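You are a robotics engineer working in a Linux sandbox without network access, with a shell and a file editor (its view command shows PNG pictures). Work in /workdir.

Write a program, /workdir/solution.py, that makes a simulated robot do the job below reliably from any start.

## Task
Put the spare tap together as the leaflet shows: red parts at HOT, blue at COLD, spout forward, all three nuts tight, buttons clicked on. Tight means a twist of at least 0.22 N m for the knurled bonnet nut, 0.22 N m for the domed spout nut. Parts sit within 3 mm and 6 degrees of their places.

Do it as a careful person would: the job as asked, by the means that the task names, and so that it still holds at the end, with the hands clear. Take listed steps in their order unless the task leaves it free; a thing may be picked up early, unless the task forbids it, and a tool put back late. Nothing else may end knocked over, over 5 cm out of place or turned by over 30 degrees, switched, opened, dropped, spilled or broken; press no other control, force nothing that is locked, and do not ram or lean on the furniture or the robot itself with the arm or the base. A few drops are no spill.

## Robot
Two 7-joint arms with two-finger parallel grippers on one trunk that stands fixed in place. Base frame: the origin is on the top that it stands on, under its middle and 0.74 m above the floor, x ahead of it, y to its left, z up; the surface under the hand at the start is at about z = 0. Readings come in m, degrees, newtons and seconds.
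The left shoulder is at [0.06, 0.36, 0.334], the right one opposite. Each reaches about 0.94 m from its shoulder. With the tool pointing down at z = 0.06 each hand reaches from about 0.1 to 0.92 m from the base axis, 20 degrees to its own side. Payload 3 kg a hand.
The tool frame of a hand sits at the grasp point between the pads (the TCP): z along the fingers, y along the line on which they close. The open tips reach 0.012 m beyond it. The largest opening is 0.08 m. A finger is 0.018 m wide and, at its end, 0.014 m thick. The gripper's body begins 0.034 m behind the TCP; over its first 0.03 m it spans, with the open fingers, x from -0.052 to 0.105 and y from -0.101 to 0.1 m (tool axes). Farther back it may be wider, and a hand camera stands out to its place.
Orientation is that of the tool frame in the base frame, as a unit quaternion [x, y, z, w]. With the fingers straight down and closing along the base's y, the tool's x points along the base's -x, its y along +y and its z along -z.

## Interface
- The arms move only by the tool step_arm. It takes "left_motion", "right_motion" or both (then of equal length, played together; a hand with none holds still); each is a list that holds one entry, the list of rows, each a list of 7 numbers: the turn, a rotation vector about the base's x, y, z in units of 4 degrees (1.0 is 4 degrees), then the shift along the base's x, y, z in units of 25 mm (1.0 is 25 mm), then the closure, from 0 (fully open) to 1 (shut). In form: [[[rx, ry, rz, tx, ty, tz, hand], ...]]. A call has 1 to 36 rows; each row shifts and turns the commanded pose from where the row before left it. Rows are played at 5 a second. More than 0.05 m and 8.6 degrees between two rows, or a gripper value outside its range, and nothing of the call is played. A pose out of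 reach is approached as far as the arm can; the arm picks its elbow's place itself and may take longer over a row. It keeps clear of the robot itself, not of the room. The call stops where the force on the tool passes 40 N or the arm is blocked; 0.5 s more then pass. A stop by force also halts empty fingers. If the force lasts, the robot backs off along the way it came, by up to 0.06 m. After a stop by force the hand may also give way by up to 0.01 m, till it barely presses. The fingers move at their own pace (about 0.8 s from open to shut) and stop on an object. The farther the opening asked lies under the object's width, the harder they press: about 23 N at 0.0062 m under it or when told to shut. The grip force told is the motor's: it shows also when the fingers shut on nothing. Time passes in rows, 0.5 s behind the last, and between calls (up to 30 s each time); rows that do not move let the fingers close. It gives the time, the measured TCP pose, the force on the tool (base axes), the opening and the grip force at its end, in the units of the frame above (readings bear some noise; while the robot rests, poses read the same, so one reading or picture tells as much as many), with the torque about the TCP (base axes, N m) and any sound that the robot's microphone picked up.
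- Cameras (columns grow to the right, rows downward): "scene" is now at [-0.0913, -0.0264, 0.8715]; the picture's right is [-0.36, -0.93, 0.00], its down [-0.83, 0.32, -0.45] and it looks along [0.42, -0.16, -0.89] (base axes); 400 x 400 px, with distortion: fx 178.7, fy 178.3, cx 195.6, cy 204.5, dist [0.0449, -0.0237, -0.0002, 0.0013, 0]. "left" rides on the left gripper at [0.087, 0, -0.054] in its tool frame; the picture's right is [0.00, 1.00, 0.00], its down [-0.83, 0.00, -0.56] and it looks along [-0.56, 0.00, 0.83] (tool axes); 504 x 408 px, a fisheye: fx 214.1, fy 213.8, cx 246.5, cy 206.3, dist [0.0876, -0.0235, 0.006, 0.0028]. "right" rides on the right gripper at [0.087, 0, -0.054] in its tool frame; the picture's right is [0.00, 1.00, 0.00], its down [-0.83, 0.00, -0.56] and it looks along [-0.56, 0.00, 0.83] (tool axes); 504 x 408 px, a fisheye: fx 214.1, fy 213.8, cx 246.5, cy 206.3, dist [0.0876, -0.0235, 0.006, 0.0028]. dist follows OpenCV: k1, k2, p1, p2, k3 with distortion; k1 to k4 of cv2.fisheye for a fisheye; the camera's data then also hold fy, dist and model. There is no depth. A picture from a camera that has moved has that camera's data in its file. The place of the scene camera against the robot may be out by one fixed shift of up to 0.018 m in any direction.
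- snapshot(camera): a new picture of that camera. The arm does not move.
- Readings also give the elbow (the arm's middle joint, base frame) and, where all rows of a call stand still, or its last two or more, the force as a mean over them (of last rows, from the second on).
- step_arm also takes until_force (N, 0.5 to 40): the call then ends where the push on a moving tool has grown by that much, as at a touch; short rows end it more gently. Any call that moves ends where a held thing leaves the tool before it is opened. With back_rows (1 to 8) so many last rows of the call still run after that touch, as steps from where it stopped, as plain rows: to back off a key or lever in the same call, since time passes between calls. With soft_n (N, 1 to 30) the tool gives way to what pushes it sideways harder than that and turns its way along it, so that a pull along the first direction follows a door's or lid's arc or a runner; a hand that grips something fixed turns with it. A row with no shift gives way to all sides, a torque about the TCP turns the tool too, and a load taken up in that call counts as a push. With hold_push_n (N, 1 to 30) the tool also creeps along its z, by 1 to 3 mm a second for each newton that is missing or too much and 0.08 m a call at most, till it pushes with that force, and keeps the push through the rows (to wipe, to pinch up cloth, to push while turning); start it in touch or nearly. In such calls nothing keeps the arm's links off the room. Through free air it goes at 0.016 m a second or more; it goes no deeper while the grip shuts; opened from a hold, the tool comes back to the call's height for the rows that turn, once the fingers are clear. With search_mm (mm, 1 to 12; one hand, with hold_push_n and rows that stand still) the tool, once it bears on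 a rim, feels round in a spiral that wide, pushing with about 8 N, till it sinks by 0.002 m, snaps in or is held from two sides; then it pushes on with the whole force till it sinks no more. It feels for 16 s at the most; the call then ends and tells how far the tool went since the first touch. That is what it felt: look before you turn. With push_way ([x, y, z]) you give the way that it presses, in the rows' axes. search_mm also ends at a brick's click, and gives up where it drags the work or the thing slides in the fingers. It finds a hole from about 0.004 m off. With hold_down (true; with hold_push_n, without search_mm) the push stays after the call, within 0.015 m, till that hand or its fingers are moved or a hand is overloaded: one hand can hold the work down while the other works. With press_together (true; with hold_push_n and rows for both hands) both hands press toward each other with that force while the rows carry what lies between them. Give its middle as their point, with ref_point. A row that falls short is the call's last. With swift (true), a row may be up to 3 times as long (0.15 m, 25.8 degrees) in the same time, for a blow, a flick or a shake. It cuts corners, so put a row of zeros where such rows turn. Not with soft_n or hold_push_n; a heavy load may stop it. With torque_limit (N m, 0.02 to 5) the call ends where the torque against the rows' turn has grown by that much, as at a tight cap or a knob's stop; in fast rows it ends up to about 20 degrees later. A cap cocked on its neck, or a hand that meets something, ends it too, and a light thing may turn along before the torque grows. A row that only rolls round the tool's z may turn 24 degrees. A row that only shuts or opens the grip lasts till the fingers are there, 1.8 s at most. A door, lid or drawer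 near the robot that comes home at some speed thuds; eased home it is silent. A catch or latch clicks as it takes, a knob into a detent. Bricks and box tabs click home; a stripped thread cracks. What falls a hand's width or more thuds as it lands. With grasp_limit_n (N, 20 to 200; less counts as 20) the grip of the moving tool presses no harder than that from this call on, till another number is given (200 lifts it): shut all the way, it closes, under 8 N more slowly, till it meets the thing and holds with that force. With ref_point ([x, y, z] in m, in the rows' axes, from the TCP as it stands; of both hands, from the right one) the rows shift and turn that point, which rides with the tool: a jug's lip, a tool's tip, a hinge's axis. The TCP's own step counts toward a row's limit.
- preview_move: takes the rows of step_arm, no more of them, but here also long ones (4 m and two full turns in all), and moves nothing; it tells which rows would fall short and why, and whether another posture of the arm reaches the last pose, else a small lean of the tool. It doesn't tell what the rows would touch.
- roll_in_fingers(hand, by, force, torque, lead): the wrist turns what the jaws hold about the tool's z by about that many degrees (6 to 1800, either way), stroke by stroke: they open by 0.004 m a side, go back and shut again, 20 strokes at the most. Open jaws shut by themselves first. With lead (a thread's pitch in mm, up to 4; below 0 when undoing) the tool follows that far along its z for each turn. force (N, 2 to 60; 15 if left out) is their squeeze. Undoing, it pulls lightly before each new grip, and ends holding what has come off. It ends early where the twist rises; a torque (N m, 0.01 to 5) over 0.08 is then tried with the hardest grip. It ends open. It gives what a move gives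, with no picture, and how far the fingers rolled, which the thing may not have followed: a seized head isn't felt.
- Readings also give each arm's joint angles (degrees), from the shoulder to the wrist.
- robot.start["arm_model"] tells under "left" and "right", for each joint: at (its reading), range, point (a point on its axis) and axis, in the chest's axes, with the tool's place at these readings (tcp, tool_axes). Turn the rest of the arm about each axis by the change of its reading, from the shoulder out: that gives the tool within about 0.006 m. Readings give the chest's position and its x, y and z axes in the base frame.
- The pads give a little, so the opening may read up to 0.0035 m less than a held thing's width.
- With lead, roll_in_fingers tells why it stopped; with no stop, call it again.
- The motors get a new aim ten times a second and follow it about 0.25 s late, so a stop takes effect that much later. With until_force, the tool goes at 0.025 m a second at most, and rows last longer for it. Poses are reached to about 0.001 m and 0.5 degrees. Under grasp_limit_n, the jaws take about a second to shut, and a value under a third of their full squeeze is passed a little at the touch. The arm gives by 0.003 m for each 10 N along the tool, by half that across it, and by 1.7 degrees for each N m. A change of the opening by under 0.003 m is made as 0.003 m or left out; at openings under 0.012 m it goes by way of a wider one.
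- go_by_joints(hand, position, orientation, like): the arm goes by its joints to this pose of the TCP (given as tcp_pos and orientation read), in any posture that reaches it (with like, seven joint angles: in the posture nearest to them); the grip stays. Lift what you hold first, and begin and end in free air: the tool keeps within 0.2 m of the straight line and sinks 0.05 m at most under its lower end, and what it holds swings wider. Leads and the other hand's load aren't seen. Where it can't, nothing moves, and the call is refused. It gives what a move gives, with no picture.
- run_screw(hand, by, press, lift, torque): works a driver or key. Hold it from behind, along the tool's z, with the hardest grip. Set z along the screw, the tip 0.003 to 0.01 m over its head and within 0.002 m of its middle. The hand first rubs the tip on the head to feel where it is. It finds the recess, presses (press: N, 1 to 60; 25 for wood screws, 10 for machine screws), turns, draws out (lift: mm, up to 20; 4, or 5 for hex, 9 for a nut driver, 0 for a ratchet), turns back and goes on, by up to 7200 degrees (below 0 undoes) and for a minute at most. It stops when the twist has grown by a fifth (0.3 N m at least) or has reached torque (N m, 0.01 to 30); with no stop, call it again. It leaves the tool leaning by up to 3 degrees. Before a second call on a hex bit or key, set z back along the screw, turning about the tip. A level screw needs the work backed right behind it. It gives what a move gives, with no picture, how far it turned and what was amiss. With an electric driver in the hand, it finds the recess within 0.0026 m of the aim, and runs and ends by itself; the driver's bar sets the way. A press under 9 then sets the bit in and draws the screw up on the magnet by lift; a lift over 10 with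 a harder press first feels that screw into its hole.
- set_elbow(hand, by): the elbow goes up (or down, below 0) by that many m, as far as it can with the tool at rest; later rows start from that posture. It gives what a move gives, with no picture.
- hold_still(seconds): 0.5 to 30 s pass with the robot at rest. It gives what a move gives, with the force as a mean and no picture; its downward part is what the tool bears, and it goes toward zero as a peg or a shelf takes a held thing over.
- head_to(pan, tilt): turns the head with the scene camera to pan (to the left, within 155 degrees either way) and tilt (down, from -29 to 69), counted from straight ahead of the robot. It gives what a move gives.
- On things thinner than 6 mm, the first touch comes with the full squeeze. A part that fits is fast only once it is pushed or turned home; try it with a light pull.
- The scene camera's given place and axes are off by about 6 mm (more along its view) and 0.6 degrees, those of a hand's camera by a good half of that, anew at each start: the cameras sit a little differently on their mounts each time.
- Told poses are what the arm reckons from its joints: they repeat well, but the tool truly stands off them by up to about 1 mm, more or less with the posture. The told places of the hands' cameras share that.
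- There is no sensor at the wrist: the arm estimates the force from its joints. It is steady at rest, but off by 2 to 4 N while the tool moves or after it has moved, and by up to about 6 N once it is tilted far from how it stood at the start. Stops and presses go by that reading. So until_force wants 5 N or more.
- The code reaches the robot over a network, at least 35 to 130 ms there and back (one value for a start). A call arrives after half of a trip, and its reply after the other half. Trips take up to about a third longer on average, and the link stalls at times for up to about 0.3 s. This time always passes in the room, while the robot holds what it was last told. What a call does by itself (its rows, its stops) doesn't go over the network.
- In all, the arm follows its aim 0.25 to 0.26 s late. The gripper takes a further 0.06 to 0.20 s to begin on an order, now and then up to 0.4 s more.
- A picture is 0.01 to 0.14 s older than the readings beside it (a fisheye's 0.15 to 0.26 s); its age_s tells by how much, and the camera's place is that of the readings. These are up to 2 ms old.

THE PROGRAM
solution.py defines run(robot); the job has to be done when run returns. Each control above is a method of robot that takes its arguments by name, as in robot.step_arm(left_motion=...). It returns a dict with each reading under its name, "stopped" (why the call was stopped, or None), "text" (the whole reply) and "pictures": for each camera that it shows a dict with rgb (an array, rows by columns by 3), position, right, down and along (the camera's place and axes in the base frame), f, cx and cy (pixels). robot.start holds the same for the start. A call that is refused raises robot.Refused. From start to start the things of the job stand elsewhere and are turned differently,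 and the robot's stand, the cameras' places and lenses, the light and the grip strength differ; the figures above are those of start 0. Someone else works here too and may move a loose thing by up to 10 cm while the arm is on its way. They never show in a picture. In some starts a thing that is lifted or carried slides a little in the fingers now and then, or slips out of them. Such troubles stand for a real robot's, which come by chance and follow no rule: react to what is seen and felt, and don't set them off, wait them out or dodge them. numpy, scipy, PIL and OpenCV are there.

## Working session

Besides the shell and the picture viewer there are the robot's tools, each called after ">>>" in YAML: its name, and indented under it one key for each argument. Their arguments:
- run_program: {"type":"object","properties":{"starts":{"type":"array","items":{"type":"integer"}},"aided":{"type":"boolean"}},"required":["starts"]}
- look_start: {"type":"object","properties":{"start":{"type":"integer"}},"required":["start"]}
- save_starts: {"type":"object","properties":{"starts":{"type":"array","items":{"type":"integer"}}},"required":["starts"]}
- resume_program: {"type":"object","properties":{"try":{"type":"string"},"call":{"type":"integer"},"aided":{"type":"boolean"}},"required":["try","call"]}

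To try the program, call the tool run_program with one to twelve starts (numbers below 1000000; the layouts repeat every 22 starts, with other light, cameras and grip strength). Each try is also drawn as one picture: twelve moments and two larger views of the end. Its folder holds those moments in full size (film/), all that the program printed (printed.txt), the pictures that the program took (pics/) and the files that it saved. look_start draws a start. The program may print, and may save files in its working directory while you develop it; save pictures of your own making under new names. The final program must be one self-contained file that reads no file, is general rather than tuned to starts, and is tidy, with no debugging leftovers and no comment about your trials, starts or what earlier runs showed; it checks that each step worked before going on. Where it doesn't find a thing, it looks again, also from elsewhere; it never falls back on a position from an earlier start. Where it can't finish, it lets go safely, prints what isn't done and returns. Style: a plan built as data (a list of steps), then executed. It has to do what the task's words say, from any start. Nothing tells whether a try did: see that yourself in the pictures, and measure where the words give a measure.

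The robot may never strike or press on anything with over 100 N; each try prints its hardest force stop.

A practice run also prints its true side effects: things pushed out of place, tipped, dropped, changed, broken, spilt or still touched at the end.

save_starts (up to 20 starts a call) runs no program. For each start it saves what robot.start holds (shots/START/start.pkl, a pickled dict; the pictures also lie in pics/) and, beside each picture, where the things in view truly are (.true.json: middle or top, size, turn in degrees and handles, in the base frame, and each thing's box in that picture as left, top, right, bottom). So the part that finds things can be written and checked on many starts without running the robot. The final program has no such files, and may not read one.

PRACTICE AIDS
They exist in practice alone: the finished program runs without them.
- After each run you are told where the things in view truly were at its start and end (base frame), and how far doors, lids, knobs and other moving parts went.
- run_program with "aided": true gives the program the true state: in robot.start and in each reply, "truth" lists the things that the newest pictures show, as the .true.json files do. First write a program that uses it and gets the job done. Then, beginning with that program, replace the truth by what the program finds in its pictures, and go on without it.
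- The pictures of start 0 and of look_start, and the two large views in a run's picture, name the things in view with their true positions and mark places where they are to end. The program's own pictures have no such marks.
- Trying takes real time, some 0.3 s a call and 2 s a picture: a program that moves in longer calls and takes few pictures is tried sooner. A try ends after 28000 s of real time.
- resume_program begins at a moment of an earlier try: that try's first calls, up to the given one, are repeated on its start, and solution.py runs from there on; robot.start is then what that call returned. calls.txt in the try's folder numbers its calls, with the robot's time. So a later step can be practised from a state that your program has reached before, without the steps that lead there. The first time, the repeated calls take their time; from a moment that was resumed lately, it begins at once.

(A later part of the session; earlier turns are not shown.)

```bash
cd /workdir; ls; wc -l src/*.py; ls dev | head -150
```

```text
dev
pics
runs
shots
solution.py
src
start0
    99 src/a_head.py
   266 src/b_view.py
   201 src/b_wfit.py
    61 src/c_tap.py
    66 src/c_tz_room.py
   170 src/d_parts.py
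    72 src/d_tumbled.py
   119 src/e_spout.py
   171 src/g_arm.py
   172 src/h_bench.py
   166 src/i_scout.py
   552 src/j_handle.py
   372 src/k_fit.py
    28 src/l_plan.py
    12 src/m_run.py
  2527 total
arm0.py
base.py
bench0.pkl
bench1.pkl
bench10.pkl
bench11.pkl
bench12.pkl
bench13.pkl
bench14.pkl
bench15.pkl
bench16.pkl
bench17.pkl
bench18.pkl
bench19.pkl
bench2.pkl
bench3.pkl
bench4.pkl
bench5.pkl
bench6.pkl
bench7.pkl
bench8.pkl
bench9.pkl
build.sh
cal1.pkl
cal10.pkl
cal11.pkl
cal13.pkl
cal17.pkl
cal3.pkl
cal4.pkl
cal7.pkl
cal8.pkl
cam.py
collect.py
data.py
ds.py
ed.py
fake.py
fk.py
layouts.py
lib.py
lib_old.py
log.py
r1.py
r2.py
r3.py
r4.py
res.sh
show.py
spouts.pkl
t1.py
t10.py
t11.py
t12.py
t13.py
t14.py
t2.py
t20.py
t21.py
t22.py
t23.py
t24.py
t25.py
t26.py
t27.py
t28.py
t29.py
t3.py
t30.py
t31.py
t32.py
t33.py
t34.py
t35.py
t36.py
t4.py
t40.py
t41.py
t42.py
t43.py
t44.py
t45.py
t46.py
t47.py
t48.py
t49.py
t5.py
t50.py
t51.py
t52.py
t53.py
t54.py
t55.py
t56.py
t57.py
t58.py
t6.py
t60.py
t61.py
t62.py
t63.py
t64.py
t65.py
t66.py
t67.py
t68.py
t69.py
t7.py
t70.py
t71.py
t72.py
t73.py
t74.py
t8.py
t9.py
v.sh
w.sh
x0.py
x1.py
x2.py
x3.py
```

```bash
cd /workdir; cat src/a_head.py src/g_arm.py src/h_bench.py
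```

```text
"""Assemble the spare tap as its leaflet shows.

The hand cameras survey the table, find the tap and calibrate themselves on
its three brass ports. The leaflet is held as a list of steps; each step finds
its part, picks it, fits it and checks the result before the next one begins.

Lengths are in metres and angles in degrees, in the robot's base frame, unless
a table says millimetres.
"""
import collections
import copy
import functools
import itertools
from dataclasses import dataclass, field, replace

import cv2
import numpy as np
from scipy import ndimage, stats
from scipy.spatial.transform import Rotation

MM = 0.001
UP = np.array([0.0, 0.0, 1.0])


class Trouble(Exception):
    """Something did not go as it should; the step may be tried again."""


# ---------------------------------------------------------------- geometry

def vec(*values):
    return np.array(values, float)


def unit(v):
    return v / (np.linalg.norm(v, axis=-1, keepdims=True) + 1e-12)


def cross(a, b):
    return a[..., [1, 2, 0]] * b[..., [2, 0, 1]] - a[..., [2, 0, 1]] * b[..., [1, 2, 0]]


def length(v):
    return float(np.linalg.norm(v))


def turn(axis, degrees):
    """Rotation matrix about 'x', 'y', 'z' or a vector."""
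    axis = np.eye(3)["xyz".index(axis)] if isinstance(axis, str) else unit(axis)
    return Rotation.from_rotvec(axis * degrees, degrees=True).as_matrix()


def wrap(degrees):
    return (degrees + 180.0) % 360.0 - 180.0


def bearing(v):
    return float(np.degrees(np.arctan2(v[1], v[0])))


def angle_between(a, b):
    return float(np.degrees(np.arccos(np.clip(unit(a) @ unit(b), -1, 1))))


def angle_apart(one, other):
    """Between two orientations."""
    return float(np.degrees(Rotation.from_matrix(one @ other.T).magnitude()))


@dataclass
class Pose:
    """A place and an orientation; a @ b puts b, given in a's frame, into a's parent frame."""
    p: np.ndarray
    R: np.ndarray = field(default_factory=lambda: np.eye(3))

    def __matmul__(self, other):
        if isinstance(other, Pose):
            return Pose(self.p + self.R @ other.p, self.R @ other.R)
        return self.p + np.asarray(other) @ self.R.T

    def __add__(self, shift):
        return Pose(self.p + shift, self.R)

    def inverse(self):
        return Pose(-self.R.T @ self.p, self.R.T)

    def local(self, points):
        return (np.asarray(points) - self.p) @ self.R

    def nudged(self, change):
        """Shifted by change[:3] and turned about its own origin by change[3:] (radians)."""
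        return Pose(self.p + change[:3], Rotation.from_rotvec(change[3:]).as_matrix() @ self.R)


def pointing_down(yaw=0.0, pitch=0.0, roll=0.0):
    """Tool orientation; the camera looks along yaw, and pitch raises it over the fingers."""
    return turn("z", yaw) @ turn("x", roll) @ turn("y", pitch) @ np.diag([-1.0, 1.0, -1.0])


# ---------------------------------------------------------------- arms

FULL_OPENING = 0.08
WRIST_BACK, WRIST_ASIDE = 0.207, 0.088      # the wrist's centre from the TCP
WRIST_REACH = (0.215, 0.712)                # of the wrist's centre from the shoulder
TWIST_RANGE = 150.0                         # either side of the middle
TUCKED = 0.36                               # from the shoulder, for a swing round it


def straight(start, goal, stride=0.03, swing=7.5):
    """Poses on the straight way to the goal, a row apart."""
    spin = Rotation.from_matrix(goal.R @ start.R.T).as_rotvec()
    count = max(1, int(np.ceil(max(length(goal.p - start.p) / stride, np.degrees(length(spin)) / swing))))
    return [start.nudged(np.concatenate([goal.p - start.p, spin]) * k / count) for k in range(1, count + 1)]


def camera_at(place, orientation):
    """The tool's pose that puts its camera at this place."""
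    return Pose(place - orientation @ CAMERA_MOUNT.p, orientation)


class Arm:
    """One arm: its readings, its reach, its moves and its camera."""

    def __init__(self, robot, side):
        self.robot, self.side = robot, side
        self.sign = 1 if side == "left" else -1
        self.shoulder = np.array(robot.start["chest position"]) + robot.start["arm_model"][side]["point"][0]
        self.twist_middle = -45.0 * self.sign
        self.parking = self.from_polar((60 * self.sign, TUCKED, 0.36, 0, 0, 0))
        self.correction, self.gain = np.zeros(6), np.ones(3)
        self.closure = 0.0
        self.held = None        # a sighting in the tool's frame
        self.snags = []         # poses that the hand was kept from reaching, each with a cost for trying it again
        self.heard = ""
        self._read(robot.start)

    def _read(self, reply):
        def value(name):
            return np.array(reply[f"{self.side}_{name}"], float)
        self.pose = Pose(value("tcp_pos"), Rotation.from_quat(value("orientation")).as_matrix())
        self.force, self.opening, self.elbow = value("wrist_force"), float(value("opening")), value("elbow")
        self.heard += "".join(line for line in reply.get("text", "").splitlines() if line.startswith("heard"))
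        return reply.get("stopped")

    # Poses about the shoulder: azimuth, radius, height, lean (two numbers) and twist.

    def polar(self, pose):
        offset = pose.p - self.shoulder
        azimuth = bearing(offset)
        local = turn("z", -azimuth) @ pose.R @ pointing_down()
        lean = unit(cross(UP, local[:, 2])) * angle_between(UP, local[:, 2])
        twist = bearing((Rotation.from_rotvec(-lean, degrees=True).as_matrix() @ local)[:, 0])
        twist = self.twist_middle + wrap(twist - self.twist_middle)
        return vec(azimuth, length(offset[:2]), pose.p[2], lean[0], lean[1], twist)

    def from_polar(self, polar):
        azimuth, radius, height, lean_x, lean_y, twist = polar
        place = self.shoulder * (1, 1, 0) + turn("z", azimuth) @ vec(radius, 0, height)
        lean = Rotation.from_rotvec([lean_x, lean_y, 0], degrees=True).as_matrix()
        return Pose(place, turn("z", azimuth) @ lean @ pointing_down(twist))

    def twist(self, pose):
        """The wrist's twist from the middle of its range."""
        return self.polar(pose)[5] - self.twist_middle

    def wrist(self, pose):
        """Where the wrist's centre is when the tool has this pose."""
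        along = pose.R[:, 2]
        flange = pose.p - WRIST_BACK * along
        outward = unit((flange - self.shoulder) * (1, 1, 0))
        return flange - WRIST_ASIDE * unit(cross(along, cross(UP, outward)))

    def spare_reach(self, pose):
        span = length(self.wrist(pose) - self.shoulder)
        return min(span - WRIST_REACH[0], WRIST_REACH[1] - span)

    def reaches(self, pose):
        return self.spare_reach(pose) > 0 and abs(self.twist(pose)) < TWIST_RANGE

    def within_reach(self, pose):
        """The pose, moved toward or away from the shoulder as far as the reach needs."""
        outward = unit((pose.p - self.shoulder) * (1, 1, 0))
        shifts = sorted(np.arange(-0.3, 0.3, 0.005), key=abs)
        return next((pose + outward * s for s in shifts if self.spare_reach(pose + outward * s) > 0.012), pose)

    def tucked(self, pose):
        """The pose, drawn in toward the shoulder."""
        offset = (pose.p - self.shoulder) * (1, 1, 0)
        return self.within_reach(pose + unit(offset) * min(TUCKED - length(offset), 0))

    def arc(self, start, goal):
        """A way round the shoulder that keeps the wrist's twist within its range."""
        a, b = self.polar(start), self.polar(goal)
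        change = b - a
        shift = np.hypot(np.radians(change[0]) * max(a[1], b[1]), length(change[1:3]))
        lean = np.radians(length(a[3:5]) + length(b[3:5]))
        swing = abs(change[0] + change[5]) + length(change[3:5]) + abs(change[0]) * lean
        count = max(1, int(np.ceil(max(shift / 0.04, swing / 7.8))))
        return [self.from_polar(a + change * k / count) for k in range(1, count + 1)]

    # Moves

    def _motion(self, poses):
        rows, last = [], self.pose
        for pose in poses:
            spin = Rotation.from_matrix(pose.R @ last.R.T).as_rotvec(degrees=True)
            rows.append([*map(float, spin / 4), *map(float, (pose.p - last.p) / 0.025), self.closure])
            last = pose
        return {f"{self.side}_motion": [rows]}

    def can_follow(self, poses):
        samples = poses[::-1][::len(poses) // 30 + 1][::-1]
        return "would fall short" not in self.robot.preview_move(**self._motion(samples))["text"]

    def play(self, poses, give=1.0, **options):
        """Lead the tool through these poses; gives the reason if the move was stopped.

        While the readings agree with the commanded pose, that pose is the steadier of the two and is kept.
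        give widens that agreement for moves in which the work bends the arm.
        """
        for first in range(0, len(poses), 36):
            rows = poses[first:first + 36]
            if first and length(rows[0].p - self.pose.p) > 0.048:
                return "it fell short of its way"
            start, aim = self.pose, rows[-1]
            stopped = self._read(self.robot.step_arm(**self._motion(rows), **options))
            if stopped:
                way = unit(aim.p - start.p)
                aim, give = Pose(start.p + way * ((self.pose.p - start.p) @ way), aim.R), 1.0
            if length(self.pose.p - aim.p) < 1.3 * MM * give and angle_apart(self.pose.R, aim.R) < 0.6 * give:
                self.pose = aim
            if stopped:
                return stopped
        return None

    def follow(self, poses):
        stopped = self.play(list(poses) + [poses[-1]])
        if stopped:
            raise Trouble(f"the {self.side} arm was stopped: {stopped}")
        if length(self.pose.p - poses[-1].p) > 0.012:
            raise Trouble(f"the {self.side} arm fell short of its aim")

    def move(self, goal, stride=0.03):
        self.follow(straight(self.pose, goal, stride))

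    def raise_elbow(self):
        """With the elbow swung out the tool stands well off its told place, so the elbow is kept up."""
        across = unit(cross(UP, self.wrist(self.pose) - self.shoulder))
        for _ in range(2):
            if abs((self.elbow - self.shoulder) @ across) > 0.04:
                self._read(self.robot.set_elbow(hand=self.side, by=0.3))

    def feel(self, goal, force, stride):
        """Move slowly until something resists with this force; tells whether it did."""
        return self.play(straight(self.pose, goal, stride), until_force=force) is not None

    def set_opening(self, opening, **options):
        self.closure = float(np.clip(1 - opening / FULL_OPENING, 0, 1))
        self.play([self.pose], give=4, **options)

    def grips(self):
        """Whether the jaws are shut on something as wide as the part that they are to hold."""
        return self.closure == 1 and max(self.held.kind.grip.width - 0.0055, 0.004) < self.opening < self.held.width + 0.002

    def look(self):
        self.play([self.pose])
        picture = self.robot.snapshot(camera=self.side)["pictures"][self.side]
        return View(picture, self.pose.p, self.opening, self.correction, self.gain)


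# ---------------------------------------------------------------- what is where

TAP_BODY = ((-47, -136, 0), (47, 136, 30)), ((-31, -130, 0), (31, 130, 50)), ((-12, -160, 0), (12, 160, 8))
WALL_AND_SHELF = ((284, -700, 0), (400, 800, 900)), ((45, -700, 0), (284, -530, 900))      # from the tap
ROBOT_POST = ((-120, -33, 0), (83, 33, 110)), ((-40, -40, 0), (26, 40, 900))
ROBOT_FOOT = Shape.turned([(0, 50, 57)])
ARM_FLANGE = (((-100, -98, 0), (25, 98, 22)),)
ARM_BASE = Shape.turned([(0, 140, 76), (140, 420, 64)])
GRAZE = -0.002      # a last resort, for a hand that feels its way
MARGINS = (GRAZE, 0.0, 0.002, 0.005, 0.010)
BLOCKED = -1.0
HAND_BODY = np.concatenate([box_points(*box, 8 * MM) for box in hand_boxes(0)[:-6]])
WRIST = 0.062 * unit(box_points((-1, -1, -1), (1, 1, 1), 0.25))


def block_tops(frame, boxes):
    return frame @ np.concatenate([box_points(vec(*low[:2], high[2]) * MM, vec(*high) * MM, 1.4 * MM)
                                   for low, high in boxes])


def stamped(heights, *clouds):
    heights = heights.astype(np.float32)
    for points in clouds:
        np.maximum.at(heights, TABLE.cells(points), points[:, 2])
    return heights


@functools.lru_cache(maxsize=64)
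def finger_points(opening):
    return np.concatenate([box_points(*box, 4 * MM) for box in hand_boxes(opening)[-6:]])


def hands_gap(one, other):
    """The room between two hands at these poses, with their jaws half open."""
    boxes = hand_boxes(0.048)
    points = other.local(one @ np.concatenate([HAND_BODY, finger_points(0.048)]))
    points = points[points[:, 2] > -0.13, None]
    return float(np.linalg.norm(np.maximum(boxes[:, 0] - points, points - boxes[:, 1]).clip(0), axis=-1).min(initial=1.0))


class Relief:
    """A height map of what the hands have to keep clear of."""

    def __init__(self, heights):
        heights = cv2.morphologyEx(heights, cv2.MORPH_CLOSE, disc(1))
        self.grown = {}
        for margin in MARGINS:
            grown = (cv2.dilate if margin > 0 else cv2.erode)(heights, disc(round(abs(margin) / TABLE.cell)))
            self.grown[margin] = np.where(grown > 0, grown + margin, -MM)

    def room(self, points):
        """The widest of the margins by which these points stay clear, or BLOCKED."""
        cells, heights = np.ravel_multi_index(TABLE.cells(points), TABLE.shape), points[:, 2]
        return next((margin for margin in MARGINS[::-1] if (heights > self.grown[margin].take(cells)).all()), BLOCKED)

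    def body_room(self, arm, pose):
        points = np.concatenate([pose @ HAND_BODY, arm.wrist(pose) + WRIST])
        return self.room(points) if points[:, 2].min() > 0.005 else BLOCKED


class Bench:
    """What is known about the table: the fixed things, the loose parts and what is on the tap."""

    def __init__(self, tap, arms, views):
        self.tap = tap
        self.loose, self.fitted = [], []
        self.inspected = []     # places that were looked at from close by
        self.shown = np.zeros(TABLE.shape, np.float32)      # the worth of the best view of each cell
        bases = [Pose(arm.shoulder * (1, 1, 0)) for arm in arms]
        self.fixtures = stamped(np.zeros(TABLE.shape), block_tops(tap, TAP_BODY), block_tops(Pose(np.zeros(3)), ROBOT_POST),
                                ROBOT_FOOT.skin, *(block_tops(base, ARM_FLANGE) for base in bases), *(base @ ARM_BASE.skin for base in bases))
        self.fixtures = stamped(np.maximum(self.fixtures, leaflet_heights(views, TABLE, TABLE.xy[..., 0] < tap.p[0] + 0.045)),
                                block_tops(Pose(tap.p), WALL_AND_SHELF))
        self.clutter = np.zeros(TABLE.shape)
        self.upset = set()      # the kinds of which a part may have tumbled
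        self.old_edges = {}     # by level, those of everything but the tap's parts
        self.top = np.zeros(TABLE.shape, bool)      # where the table is known to be, as things stand round it

    def take_stock(self, views):
        """Find the boards, the spout and the small parts."""
        self.screen(views)
        for boxes in (CARTRIDGE_HOLDER, SPOUT_REST):
            frame = find_board(views, TABLE, boxes, self.covered(TABLE))
            if frame:
                self.fixtures = stamped(self.fixtures, block_tops(frame, boxes))
        self.clutter = clutter(views, TABLE)
        self.note_spout(views, TABLE)
        self.note_parts(views, TABLE)
        parts = self.covered(TABLE, *(seen.skin for seen in self.loose if seen.score > LIKELY)) & ~self.covered(TABLE)
        self.old_edges = {foot: cv2.dilate(edginess(views, TABLE, foot), disc(2)) * ~parts for foot in (0.0, DECK)}
        standing = [seen.pose.p for seen in self.loose if seen.score > SURE and seen.kind not in (SEAT, SPOUT)]
        standing = np.concatenate([np.stack(TABLE.cells(np.reshape(standing, (-1, 3))), 1),
                                   np.argwhere((self.fixtures > 0) & (TABLE.xy[..., 0] < self.tap.p[0] + 0.05))])
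        hull = cv2.convexHull(standing[:, ::-1].astype(np.int32))
        self.top = cv2.dilate(cv2.fillConvexPoly(np.zeros(TABLE.shape, np.uint8), hull, 1), disc(15)) > 0

    def screen(self, views):
        """Tell the views which cells of the table the fixed things hide from them."""
        heights = stamped(self.fixtures, self.tap @ TAP_BRASS.skin, *(seen.skin for seen in self.fitted))
        points = TABLE.at_height(0.014)
        for view in views:
            rays = points[1::3, 1::3] + np.multiply.outer(np.linspace(0.1, 1, 24) ** 2, view.pose.p - points[1::3, 1::3])
            in_sight = (rays[..., 2] > heights[TABLE.cells(rays)]).all(0)
            view.in_sight = cv2.resize(np.uint8(in_sight), TABLE.shape[::-1], interpolation=cv2.INTER_NEAREST) > 0
            self.shown = np.maximum(self.shown, np.float32(view.worth(points) * view.shows(points)))

    def blind_spot(self):
        """The open place round the tap that the pictures have shown worst."""
        x, y = np.moveaxis(TABLE.xy - self.tap.p[:2], -1, 0)
        unknown = (cv2.dilate(self.fixtures, disc(5)) == 0) & (np.hypot(x, y) < 0.47) & (x < 0.2) & (y > -0.3) & (TABLE.xy[..., 0] > 0.04)
        for place in self.inspected:
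            unknown &= np.linalg.norm(TABLE.xy - place[:2], axis=-1) > 0.07
        worth = cv2.blur(np.minimum(cv2.dilate(self.shown, disc(4)), 6), (21, 21))
        return vec(*TABLE.xy.reshape(-1, 2)[np.where(unknown, worth, np.inf).argmin()], 0)

    def covered(self, grid, *more):
        """The cells of a grid that fixed things, and these clouds of points, cover."""
        return cv2.dilate(stamped(self.fixtures, *more), disc(2))[TABLE.cells(grid.xy)] > 0

    def was_inspected(self, seen):
        return any(length((seen.middle - place)[:2]) < 0.05 for place in self.inspected)

    def believed(self):
        """The sightings but for those doubtful ones that had a close look or may be a piece of the spout."""
        def in_the_spout(seen):
            return any(other.kind is SPOUT and SPOUT_SHAPE.distance(other.pose.local(seen.core)).min() < 0 for other in self.loose)
        return [seen for seen in self.loose
                if seen.score > LIKELY or seen.kind is SPOUT or not (seen.examined and self.was_inspected(seen) or in_the_spout(seen))]

    def sightings(self, kind):
        """Those that may be a part of this kind, the likeliest first; the tap's own parts lie near it."""
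        found = [seen for seen in self.believed() if seen.kind is kind]
        return sorted(found, key=lambda seen: -seen.score * ramp(length(seen.middle - self.tap.p), 0.9, 0.4))

    def note_spout(self, views, grid, last=None):
        seen = views and find_spout(views, grid, self.fixtures, last)
        if seen:
            self.loose = [other for other in self.loose if other.kind is not SPOUT] + [seen]

    def strays(self, views, grid):
        """The parts of upset kinds that these views show on the table, on a board or on the tap's deck."""
        cells, found = TABLE.cells(grid.xy), []
        known = [seen.skin for seen in (*self.loose, *self.fitted) if seen.score > SURE or seen.kind is SPOUT]
        free = cv2.dilate(stamped(np.zeros(TABLE.shape), self.tap @ TAP_BRASS.skin, *known), disc(3)) == 0
        for foot, edges in self.old_edges.items() if self.upset else ():
            level = free & (abs(self.fixtures - foot - 0.007) < 0.01)
            news = (edginess(views, grid, foot) - edges[cells]).clip(0) * level[cells]
            found += [seen for kind in self.upset for seen in sight_strays(views, kind, grid, foot, news)]
        return found

    def note_parts(self, views, grid):
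        """Add what these views show to what is known."""
        spout = [seen.skin for seen in self.sightings(SPOUT)]
        for seen in self.strays(views, grid) + sight_parts(views, grid, self.covered(grid, *spout)):
            rivals = [other for other in self.loose if other.kind is not SPOUT and overlap(seen, other)]
            if all(seen.score > other.score for other in rivals):
                seen.examined = seen.kind not in self.upset
                self.loose = [other for other in self.loose if other not in rivals] + [seen]

    def forget(self, seen):
        self.loose = [other for other in self.loose if other is not seen]

    def relief(self, without=(), bare_port=None, coming=()):
        """Everything that is there or coming, but for some sightings and for what stands on one port."""
        clouds = [seen.skin for seen in self.believed() if seen not in without]
        for points in (self.tap @ TAP_BRASS.skin, *(seen.skin for seen in (*self.fitted, *coming) if seen not in without)):
            if bare_port:
                points = points[np.linalg.norm((points - self.tap @ PORTS[bare_port])[:, :2], axis=1) > 0.026]
            clouds.append(points)
        return Relief(stamped(self.fixtures, *clouds))
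```

```bash
cd /workdir; cat src/i_scout.py; sed -n 1,200p src/j_handle.py
```

```text
# ---------------------------------------------------------------- moving about and looking

SWEEPS = {  # camera places and attitudes (x, y, z, yaw, pitch) that cover the table
    "left": ((0.44, 0.2, 0.36, 0, 20), (0.28, 0.2, 0.3, -20, 30), (0.13, 0.12, 0.3, -60, 30), (0.29, 0.02, 0.3, -30, 25)),
    "right": ((0.44, 0.02, 0.36, 20, 20), (0.44, -0.18, 0.36, 10, 20), (0.3, -0.16, 0.3, 20, 25), (0.15, -0.16, 0.3, 60, 30),
              (0.44, -0.38, 0.36, 0, 20), (0.26, -0.36, 0.3, 0, 32), (0.2, -0.58, 0.3, -40, 30)),
}


class Scout:
    """Takes the arms over the table and keeps the bench's record up to date."""

    def __init__(self, robot):
        self.robot = robot
        self.arms = [Arm(robot, "left"), Arm(robot, "right")]
        self.bench = self.worker = self.helper = None
        self.assembled = []     # the parts as they are to end

    @staticmethod
    def is_clear(arm, poses, relief, margin):
        """Whether the hand and what it holds have this much room at all these poses."""
        ahead = finger_points(round(arm.opening if arm.held else FULL_OPENING * (1 - arm.closure), 3))
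        if arm.held:
            ahead = np.concatenate([ahead, arm.held.skin[::3]])
        return all(relief.body_room(arm, pose) >= margin and relief.room(pose @ ahead) >= margin for pose in poses)

    def way(self, arm, goal, relief):
        """Poses that lead up, over and down to the goal, clear of everything; or None."""
        def climb(pose, height):
            return [arm.within_reach(pose + UP * rise) for rise in np.arange(0, max(height - pose.p[2], MM), 0.025)]

        def clear(poses, margin):
            return self.is_clear(arm, poses, relief, margin)
        direct = straight(arm.pose, goal)
        if len(direct) <= 4 and clear(direct, 0.005) and abs(arm.twist(goal) - arm.twist(arm.pose)) < 60:
            return direct
        for margin, tuck, height in [*itertools.product([0.010], (False, True), (0.19, 0.25, 0.31, 0.37, 0.43)),
                                     *itertools.product([0.0], (False, True), [0.34])]:
            up, down = climb(arm.pose, height), climb(goal, height)[::-1]
            stops = [up[-1], arm.tucked(up[-1]), arm.tucked(down[0]), down[0]] if tuck else [up[-1], down[0]]
            over = [arm.within_reach(pose) for a, b in zip(stops, stops[1:]) for pose in arm.arc(a, b)]
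            if clear(over, margin) and clear(down[:-1], 0.0 if margin else GRAZE):
                corners = [arm.pose, *up[1:], *over, *down[1:-1], goal]
                return [pose for a, b in zip(corners, corners[1:]) for pose in straight(a, b, 0.046, 8.4)]
        return None

    def route(self, arm, goal, relief=None, onward=()):
        """A clear way to the goal that the arm can follow, and from there on to these poses; or None."""
        path = self.way(arm, goal, relief or self.bench.relief())
        return path if path and arm.can_follow([*path, *onward]) else None

    def park(self, arm):
        if length(arm.pose.p - arm.parking.p) > 0.02 and not self.try_go(arm, arm.parking, alone=False):
            raise Trouble(f"the {arm.side} arm finds no clear way back")

    def other(self, arm):
        return self.arms[1 - self.arms.index(arm)]

    def try_go(self, arm, goal, relief=None, onward=(), alone=True):
        """Travel to the goal if there is a route to it; the other arm first gets out of the way."""
        if alone:
            self.park(self.other(arm))
        path = self.route(arm, goal, relief, onward)
        if path:
            arm.follow(path)
            arm.raise_elbow()
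        return bool(path)

    def sweep(self, shift=(0, 0, 0)):
        """Pictures of the whole table, by arm, taken from above everything that stands on it."""
        views = {}
        for arm in self.arms:
            arm.closure = 0.0
            arm.move(arm.within_reach(arm.pose + UP * max(0.36 - arm.pose.p[2], 0)))
            arm.move(arm.tucked(arm.pose))
        for arm in self.arms[::-1]:
            arm.follow(arm.arc(arm.pose, arm.parking))
        for arm in self.arms:
            views[arm] = []
            for *place, yaw, pitch in SWEEPS[arm.side]:
                goal = camera_at(vec(*place) + shift, pointing_down(yaw, pitch))
                arm.follow(arm.arc(arm.pose, arm.within_reach(goal)))
                arm.raise_elbow()
                views[arm].append(arm.look())
            arm.move(arm.tucked(arm.pose))
            arm.follow(arm.arc(arm.pose, arm.parking))
        return views

    def survey(self):
        """Find the tap, calibrate both cameras on it and take stock of the table."""
        for shift in ((0, 0, 0), (-0.04, 0.05, 0.04)):
            views = self.sweep(shift)
            everything = [view for arm in self.arms for view in views[arm]]
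            tap = find_tap(everything)
            if tap:
                break
        else:
            raise Trouble("the tap is nowhere to be seen")
        self.worker, self.helper = sorted(self.arms, key=lambda arm: length(arm.shoulder - tap.p))
        for arm in self.arms:
            arm.gain = white_balance(views[arm], tap)
            for view in views[arm]:
                view.balance(arm.gain)
        self.bench = Bench(tap, self.arms, everything)
        close = {arm: self.round_the_tap(arm) for arm in (self.helper, self.worker)}
        for arm, doubt in ((self.worker, 0.005), (self.helper, 0.0003)):
            arm.correction, tap, share = calibrate(close[arm] + nearest_views(views[arm], tap.p, 3), tap, doubt)
            if arm is self.worker and share < 0.15:
                raise Trouble("the tap's ports do not show clearly enough")
            for view in views[arm] + close[arm]:
                view.correct(arm.correction)
            if arm is self.worker:
                self.bench = Bench(tap, self.arms, everything)
        beyond = self.peek(tap @ vec(0, -0.26, 0), 180)
        self.bench.take_stock(everything + close[self.worker] + [beyond] * bool(beyond))

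    def round_the_tap(self, arm):
        """Pictures of the tap's ports from all sides."""
        views = []
        stops = (("hot", -135), ("post", -80), ("cold", -25), ("post", 25), ("hot", 80), ("cold", 135))
        for port, twist in stops if arm is self.worker else stops[::2]:
            place = self.bench.tap @ (PORTS[port] * (1, 1, 0) + UP * 0.16)
            yaw = bearing(place - arm.shoulder) + arm.twist_middle + twist
            if self.try_go(arm, arm.within_reach(Pose(place, pointing_down(yaw)))):
                views.append(arm.look())
        return views

    def peek(self, point, heading, aside=0.07, height=0.24):
        """A picture of this point from the side that the heading names; or None."""
        place = point * (1, 1, 0) + turn("z", heading) @ vec(aside, 0, height)
        relief = self.bench.relief()
        for arm in (self.worker, self.helper):
            if arm.held:
                continue
            arm.closure = 0.0
            poses = [camera_at(place, pointing_down(yaw, pitch)) for yaw in range(0, 360, 30) for pitch in (10, 25, 40)]
            poses = [pose for pose in poses if arm.reaches(pose) and relief.body_room(arm, pose) >= 0.01]
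            poses.sort(key=lambda pose: angle_between((pose @ CAMERA_MOUNT).R[:, 2], point - place)
                       + 0.15 * abs(arm.twist(pose) - arm.twist(arm.pose)))
            if any(self.try_go(arm, pose, relief) for pose in poses[:3]):
                return arm.look()
        return None

    def scan(self, point, first_heading=0):
        """Pictures of this point from three sides; the parts that they show are noted."""
        views = [view for k in range(3) for view in [self.peek(point, first_heading + 120 * k)] if view]
        self.bench.inspected.append(point)
        self.bench.screen(views)
        self.bench.note_parts(views, Grid.around(point, 0.17, TABLE.cell))
        return views

    def look_twice(self, arm, point, relief):
        """Pictures of this point from straight above, if there is room for that, and from where the hand is."""
        start = arm.pose
        shift = (point - (start @ CAMERA_MOUNT).p) * (1, 1, 0)
        for share, rise in itertools.product((1.0, 0.6), (0.02, 0.05, 0.08)) if length(shift) > 0.025 else ():
            raised = start + UP * rise
            path = straight(start, raised) + straight(raised, raised + share * shift)
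            if all(map(arm.reaches, path)) and self.is_clear(arm, path, relief, 0.005) and arm.can_follow(path):
                arm.follow(path)
                view = arm.look()
                arm.follow(path[-2::-1] + [start])
                return [view, arm.look()]
        return [arm.look()]


# ---------------------------------------------------------------- taking up and setting down

PLAY = 0.010                        # of the open jaws round a part
TIGHT_JAWS = (0.004, 0.0), (0.012, -0.004), (0.012, 0.004)      # where room is short: play, and how far off the middle
RAKING_JAWS = (0.02, -0.008), (0.02, 0.008), (0.034, -0.015), (0.034, 0.015)      # one finger draws the part in
AWKWARD = 12.0                      # a cost from which a better way is worth a search
BASE_CLEARANCE = 0.094              # that the robot keeps between a hand's body and the axis of an arm's base
MOST_ROLL = 27                      # of a grip in which the spout can be set down upright
STAND_OFF = 0.13                    # of a hand from the spout before and after it is passed on
LIFT = 0.04                         # from a grasp to the pose from which the hand looks and comes down
FINGER_COST = {BLOCKED: np.inf, GRAZE: 24.0, 0.0: 9.0, 0.002: 4.0, 0.005: 1.5, 0.010: 0.0}
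BODY_COST = {BLOCKED: np.inf, GRAZE: 32.0, 0.0: 16.0, 0.002: 9.0, 0.005: 2.5, 0.010: 0.0}


@dataclass
class Approach:
    """A way to come down to a part: the tool's pose in the part's frame, and the jaws' opening.

    To take the part up, grasp is that pose once the jaws have shut, and suits tells whether it can be fitted so.
    To shove it along the table, the tool goes on by the vector shove, and may bear on it with so many newtons.
    """
    cost: float
    arm: Arm
    entry: Pose
    opening: float
    grasp: Pose = None
    suits: bool = False
    shove: np.ndarray = None
    bears: float = 0.0

    def goal(self, seen):
        return seen.pose @ self.entry

    def hover(self, seen):
        return self.arm.within_reach(self.goal(seen) + UP * LIFT)


def least_cost(approaches):
    return min((approach.cost for approach in approaches), default=np.inf)


def unlike(approaches):
    """The approaches without those that are much like a better one."""
    kept = []
    for approach in approaches:
        if all(other.arm is not approach.arm or angle_apart(other.entry.R, approach.entry.R) > 14 for other in kept):
            kept.append(approach)
            yield approach


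def part_grasp(kind, pitch, aside):
    """The tool's pose on an upright part, with the fingertips' lowest corner at the grip's height."""
    R = pointing_down(0, pitch)
    aside = np.clip(aside - np.clip(pitch / 4, -5, 5) * MM, -6 * MM, 6 * MM)
    rise = max((aside - corner) * R[2, 0] for corner in (-0.009, 0.009))
    return Pose(UP * (kind.grip.height + rise) - R @ vec(aside, 0, 0.012), R)


def shoving_poses(seen, way):
    """Poses of the open hand for a shove, each with the force that it bears down with.

    One fingertip is in the hole of a ring or of the spout's hub, low behind a part, or on top of a squat one.
    """
    top, ahead = max(seen.pose.p, seen.pose @ (UP * seen.kind.height), key=lambda point: point[2]), unit(way)
    stands = abs(seen.pose.R[2, 2]) > 0.9
    if seen.kind in (RING, SPOUT):
        tips = [(top - UP * min(0.008, seen.kind.height - 0.002), yaw, 0) for yaw in range(0, 360, 15) if stands]
    else:
        behind = seen.middle * (1, 1, 0) - ahead * (((seen.middle - seen.skin) @ ahead).max() + 0.012) + UP * seen.skin[:, 2].min()
        tips = [(behind + UP * 0.002 + cross(UP, ahead) * off, yaw, 0) for off in (0, -0.004, 0.004) for yaw in range(0, 360, 90)]
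        tips += [(top + UP * MM + ahead * seen.kind.radius / 2, yaw, 6) for yaw in range(0, 360, 15) if stands and seen.kind.height < 2 * seen.kind.radius]
    for (tip, yaw, bears), side, pitch in itertools.product(tips, (-1, 1), (-15, 0, 15, 30, 45)):
        R = pointing_down(bearing(way) + yaw, pitch)
        yield Pose(tip - R @ vec(-0.009 * np.sign(pitch), side * (FULL_OPENING / 2 + 0.007), 0.012), R), bears


def shoved(seen, way):
    """A part after a shove; the spout's nozzle trails after its hub."""
    tail = 2 * (seen.middle - seen.pose.p)
    swing = bearing(tail - way) - bearing(tail) if seen.kind is SPOUT else 0
    return replace(seen, pose=Pose(seen.pose.p + way, turn("z", swing) @ seen.pose.R))


def tube_grasp(station, roll, yaw=0.0, pitch=0.0):
    """The tool's pose on the spout's tube; at yaw 0 the camera is on the side of the hub."""
    R = turn("x", roll) @ pointing_down(yaw, pitch)
    return TUBE @ Pose(vec(station, 0, 0) - R @ vec(0, 0, 0.003), R)


def roll_round_tube(grasp):
    behind = -TUBE.R.T @ grasp.R[:, 2]
    return float(np.degrees(np.arctan2(-behind[1], behind[2])))


def level_roll(spout):
    """The roll round the tube of a grip from straight above."""
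    return roll_round_tube(Pose(np.zeros(3), spout.R.T @ pointing_down()))


def part_grasps(seen, tight):
    """Ways to grip a small part, each as (cost, grasp, whether it suits the fitting)."""
    grip = seen.kind.grip
    pitches = (-22, -15, -7, 0, 7, 14, 21, 28, 35, 40, 45, 50) if tight else (-15, 0, 10, 20, 30, 40)
    for pitch, aside in itertools.product(pitches, (-4, 0, 4) if tight else (0,)):
        grasp = part_grasp(seen.kind, pitch, aside * MM)
        suits = abs(pitch) <= grip.lean and (aside == 0 or grip.lean > 0)
        for yaw in range(0, 360, 5 if tight else 10):
            yield abs(pitch) / 12 + abs(aside) / 4, Pose(np.zeros(3), turn("z", yaw)) @ grasp, suits


def release(held):
    """The pose over the origin in which to let go of a part: as upright as the hand's room over the table allows."""
    if not held.fallen:
        return settled(held.kind, SPOUT_AT_REST if held.kind is SPOUT else np.eye(3))
    options = []
    for pitch in range(-51, 67, 3):
        tool = Pose(np.zeros(3), pointing_down(0, pitch))
        foot, tips, body = ((tool @ points)[:, 2].min() for points in (held.skin, finger_points(0), HAND_BODY))
        floor = min(foot, tips, body - 0.008)
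        if foot - floor < 0.007:
            options.append(settled(held.kind, tool.R @ held.pose.R) + UP * (foot - floor))
    return max(options, key=lambda pose: pose.R[2, 2])


def righting_grasps(seen, tight):
    """The same for a fallen part, which is gripped across its axis and is righted by a change of the hand's pitch."""
    axis, height = seen.pose.R[:, 2], seen.kind.height
    point, ground = seen.pose @ (UP * max(height / 2, height - 0.014)), seen.skin[:, 2].min()
    upside_down = axis[2] < -0.7
    for yaw, pitch in itertools.product((0,) if upside_down else (bearing(axis), bearing(-axis)), range(-27, 58, 6)):
        R = pointing_down(yaw, pitch)
        pose = Pose(point - 0.006 * R[:, 2], R)
        grasp = seen.pose.inverse() @ (pose + UP * max(ground + 0.001 - (pose @ finger_points(0))[:, 2].min(), 0))
        if seen.kind.shape.distance(grasp @ HAND_BODY).min() > 0.003:
            lean = angle_between(release(replace(seen, pose=grasp.inverse())).R[:, 2], UP) - 90 * upside_down
            for spin in range(0, 360, 10) if upside_down else (0,):
                yield max(lean - 6, 0) / 2, Pose(np.zeros(3), turn("z", spin)) @ grasp, False


def sees_through_hub(grasp):
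    """Whether the camera looks down the hub's bore in this grip, as it must to lead the spout onto its post."""
    camera = grasp @ CAMERA_MOUNT.p
    return length(camera[:2]) < 0.011 and camera[2] > 0.07 and abs(roll_round_tube(grasp)) < 11


def spout_grasps(seen, tight):
    """The same for the spout, which is gripped by its tube."""
    level = level_roll(seen.pose)
    grasps = [(abs(station - 0.075) / 0.01 + abs(pitch - 18) / 10 + abs(roll) / 5, tube_grasp(station, roll, 0, pitch))
              for station, roll, pitch in itertools.product((0.067, 0.075, 0.083), (-8, 0, 8), (10, 18, 26)) if abs(level) < 40]
    stations = np.arange(0.03, 0.125, 0.01) if tight else (0.04, 0.055, 0.07, 0.09)
    for station, lean, yaw, pitch in itertools.product(stations, range(-30, 31, 10), (0, 180), range(-15, 50, 15)):
        cost = abs(station - 0.05) / 0.02 + abs(pitch - 5) / 15 + min(abs(wrap(level + lean)), 35) / 15 + abs(lean) / 30
        cost += 6 * (abs(level) < 50 and abs(level + lean) > MOST_ROLL)
        grasps.append((cost, tube_grasp(station, level + lean, yaw, pitch)))
    return [(cost, grasp, sees_through_hub(grasp)) for cost, grasp in grasps
            if SPOUT_SHAPE.distance(grasp @ HAND_BODY[::3]).min() > 0.004]


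def next_grasp(seen):
    """The grasp in which a part is to be taken up from where it rests, or None if any side will do."""
    if seen.kind is SPOUT:
        return tube_grasp(0.075, 0, 0, 18)
    return min(righting_grasps(seen, False), key=lambda option: option[0])[1] if abs(seen.pose.R[2, 2]) < 0.7 else None


class Handler(Scout):
    """Finds parts, takes them up and sets them aside."""

    def __init__(self, robot):
        super().__init__(robot)
        self.spout_moved = False

    def rate(self, seen, relief, tight=False, jaws=((PLAY, 0.0),)):
        """The approaches to a part that an arm reaches and that have room."""
        width, grasps = seen.width, spout_grasps if seen.kind is SPOUT else righting_grasps if seen.fallen else part_grasps
        for cost, grasp, suits in grasps(seen, tight):
            for play, off in jaws:
                entry = grasp @ Pose(vec(0, off, 0))
                pose = seen.pose @ entry
                fingers = pose @ finger_points(width + play)
                room = FINGER_COST[relief.room(fingers)]
                if room == np.inf or off and relief.room(seen.core + off * pose.R[:, 1]) < 0:
                    continue
                total = cost + room + 3 * tight + abs(off) / 0.001 + self.finger_cost(seen, fingers)
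                for arm in self.arms:
                    fits = suits and arm is self.worker and abs(off) < 0.005
                    extra = self.arm_cost(arm, pose, relief) + 6 * (not fits)
                    if extra < np.inf:
                        yield Approach(total + extra, arm, entry, width + play, grasp, fits)

    def finger_cost(self, seen, fingers):
        """For fingers that come down on something unknown."""
        low = fingers[fingers[:, 2] < 0.022]
        low = low[seen.kind.shape.distance(seen.pose.local(low)) > 0.009]
        return 5 * self.bench.clutter[TABLE.cells(low)].sum() / (len(low) + 30)

    def arm_cost(self, arm, pose, relief):
        """For a pose near the arm's limits, near the other arm, with little room for the hand or like one that has failed."""
        if (spare := arm.spare_reach(pose)) < 0 or (twist := abs(arm.twist(pose))) > TWIST_RANGE:
```

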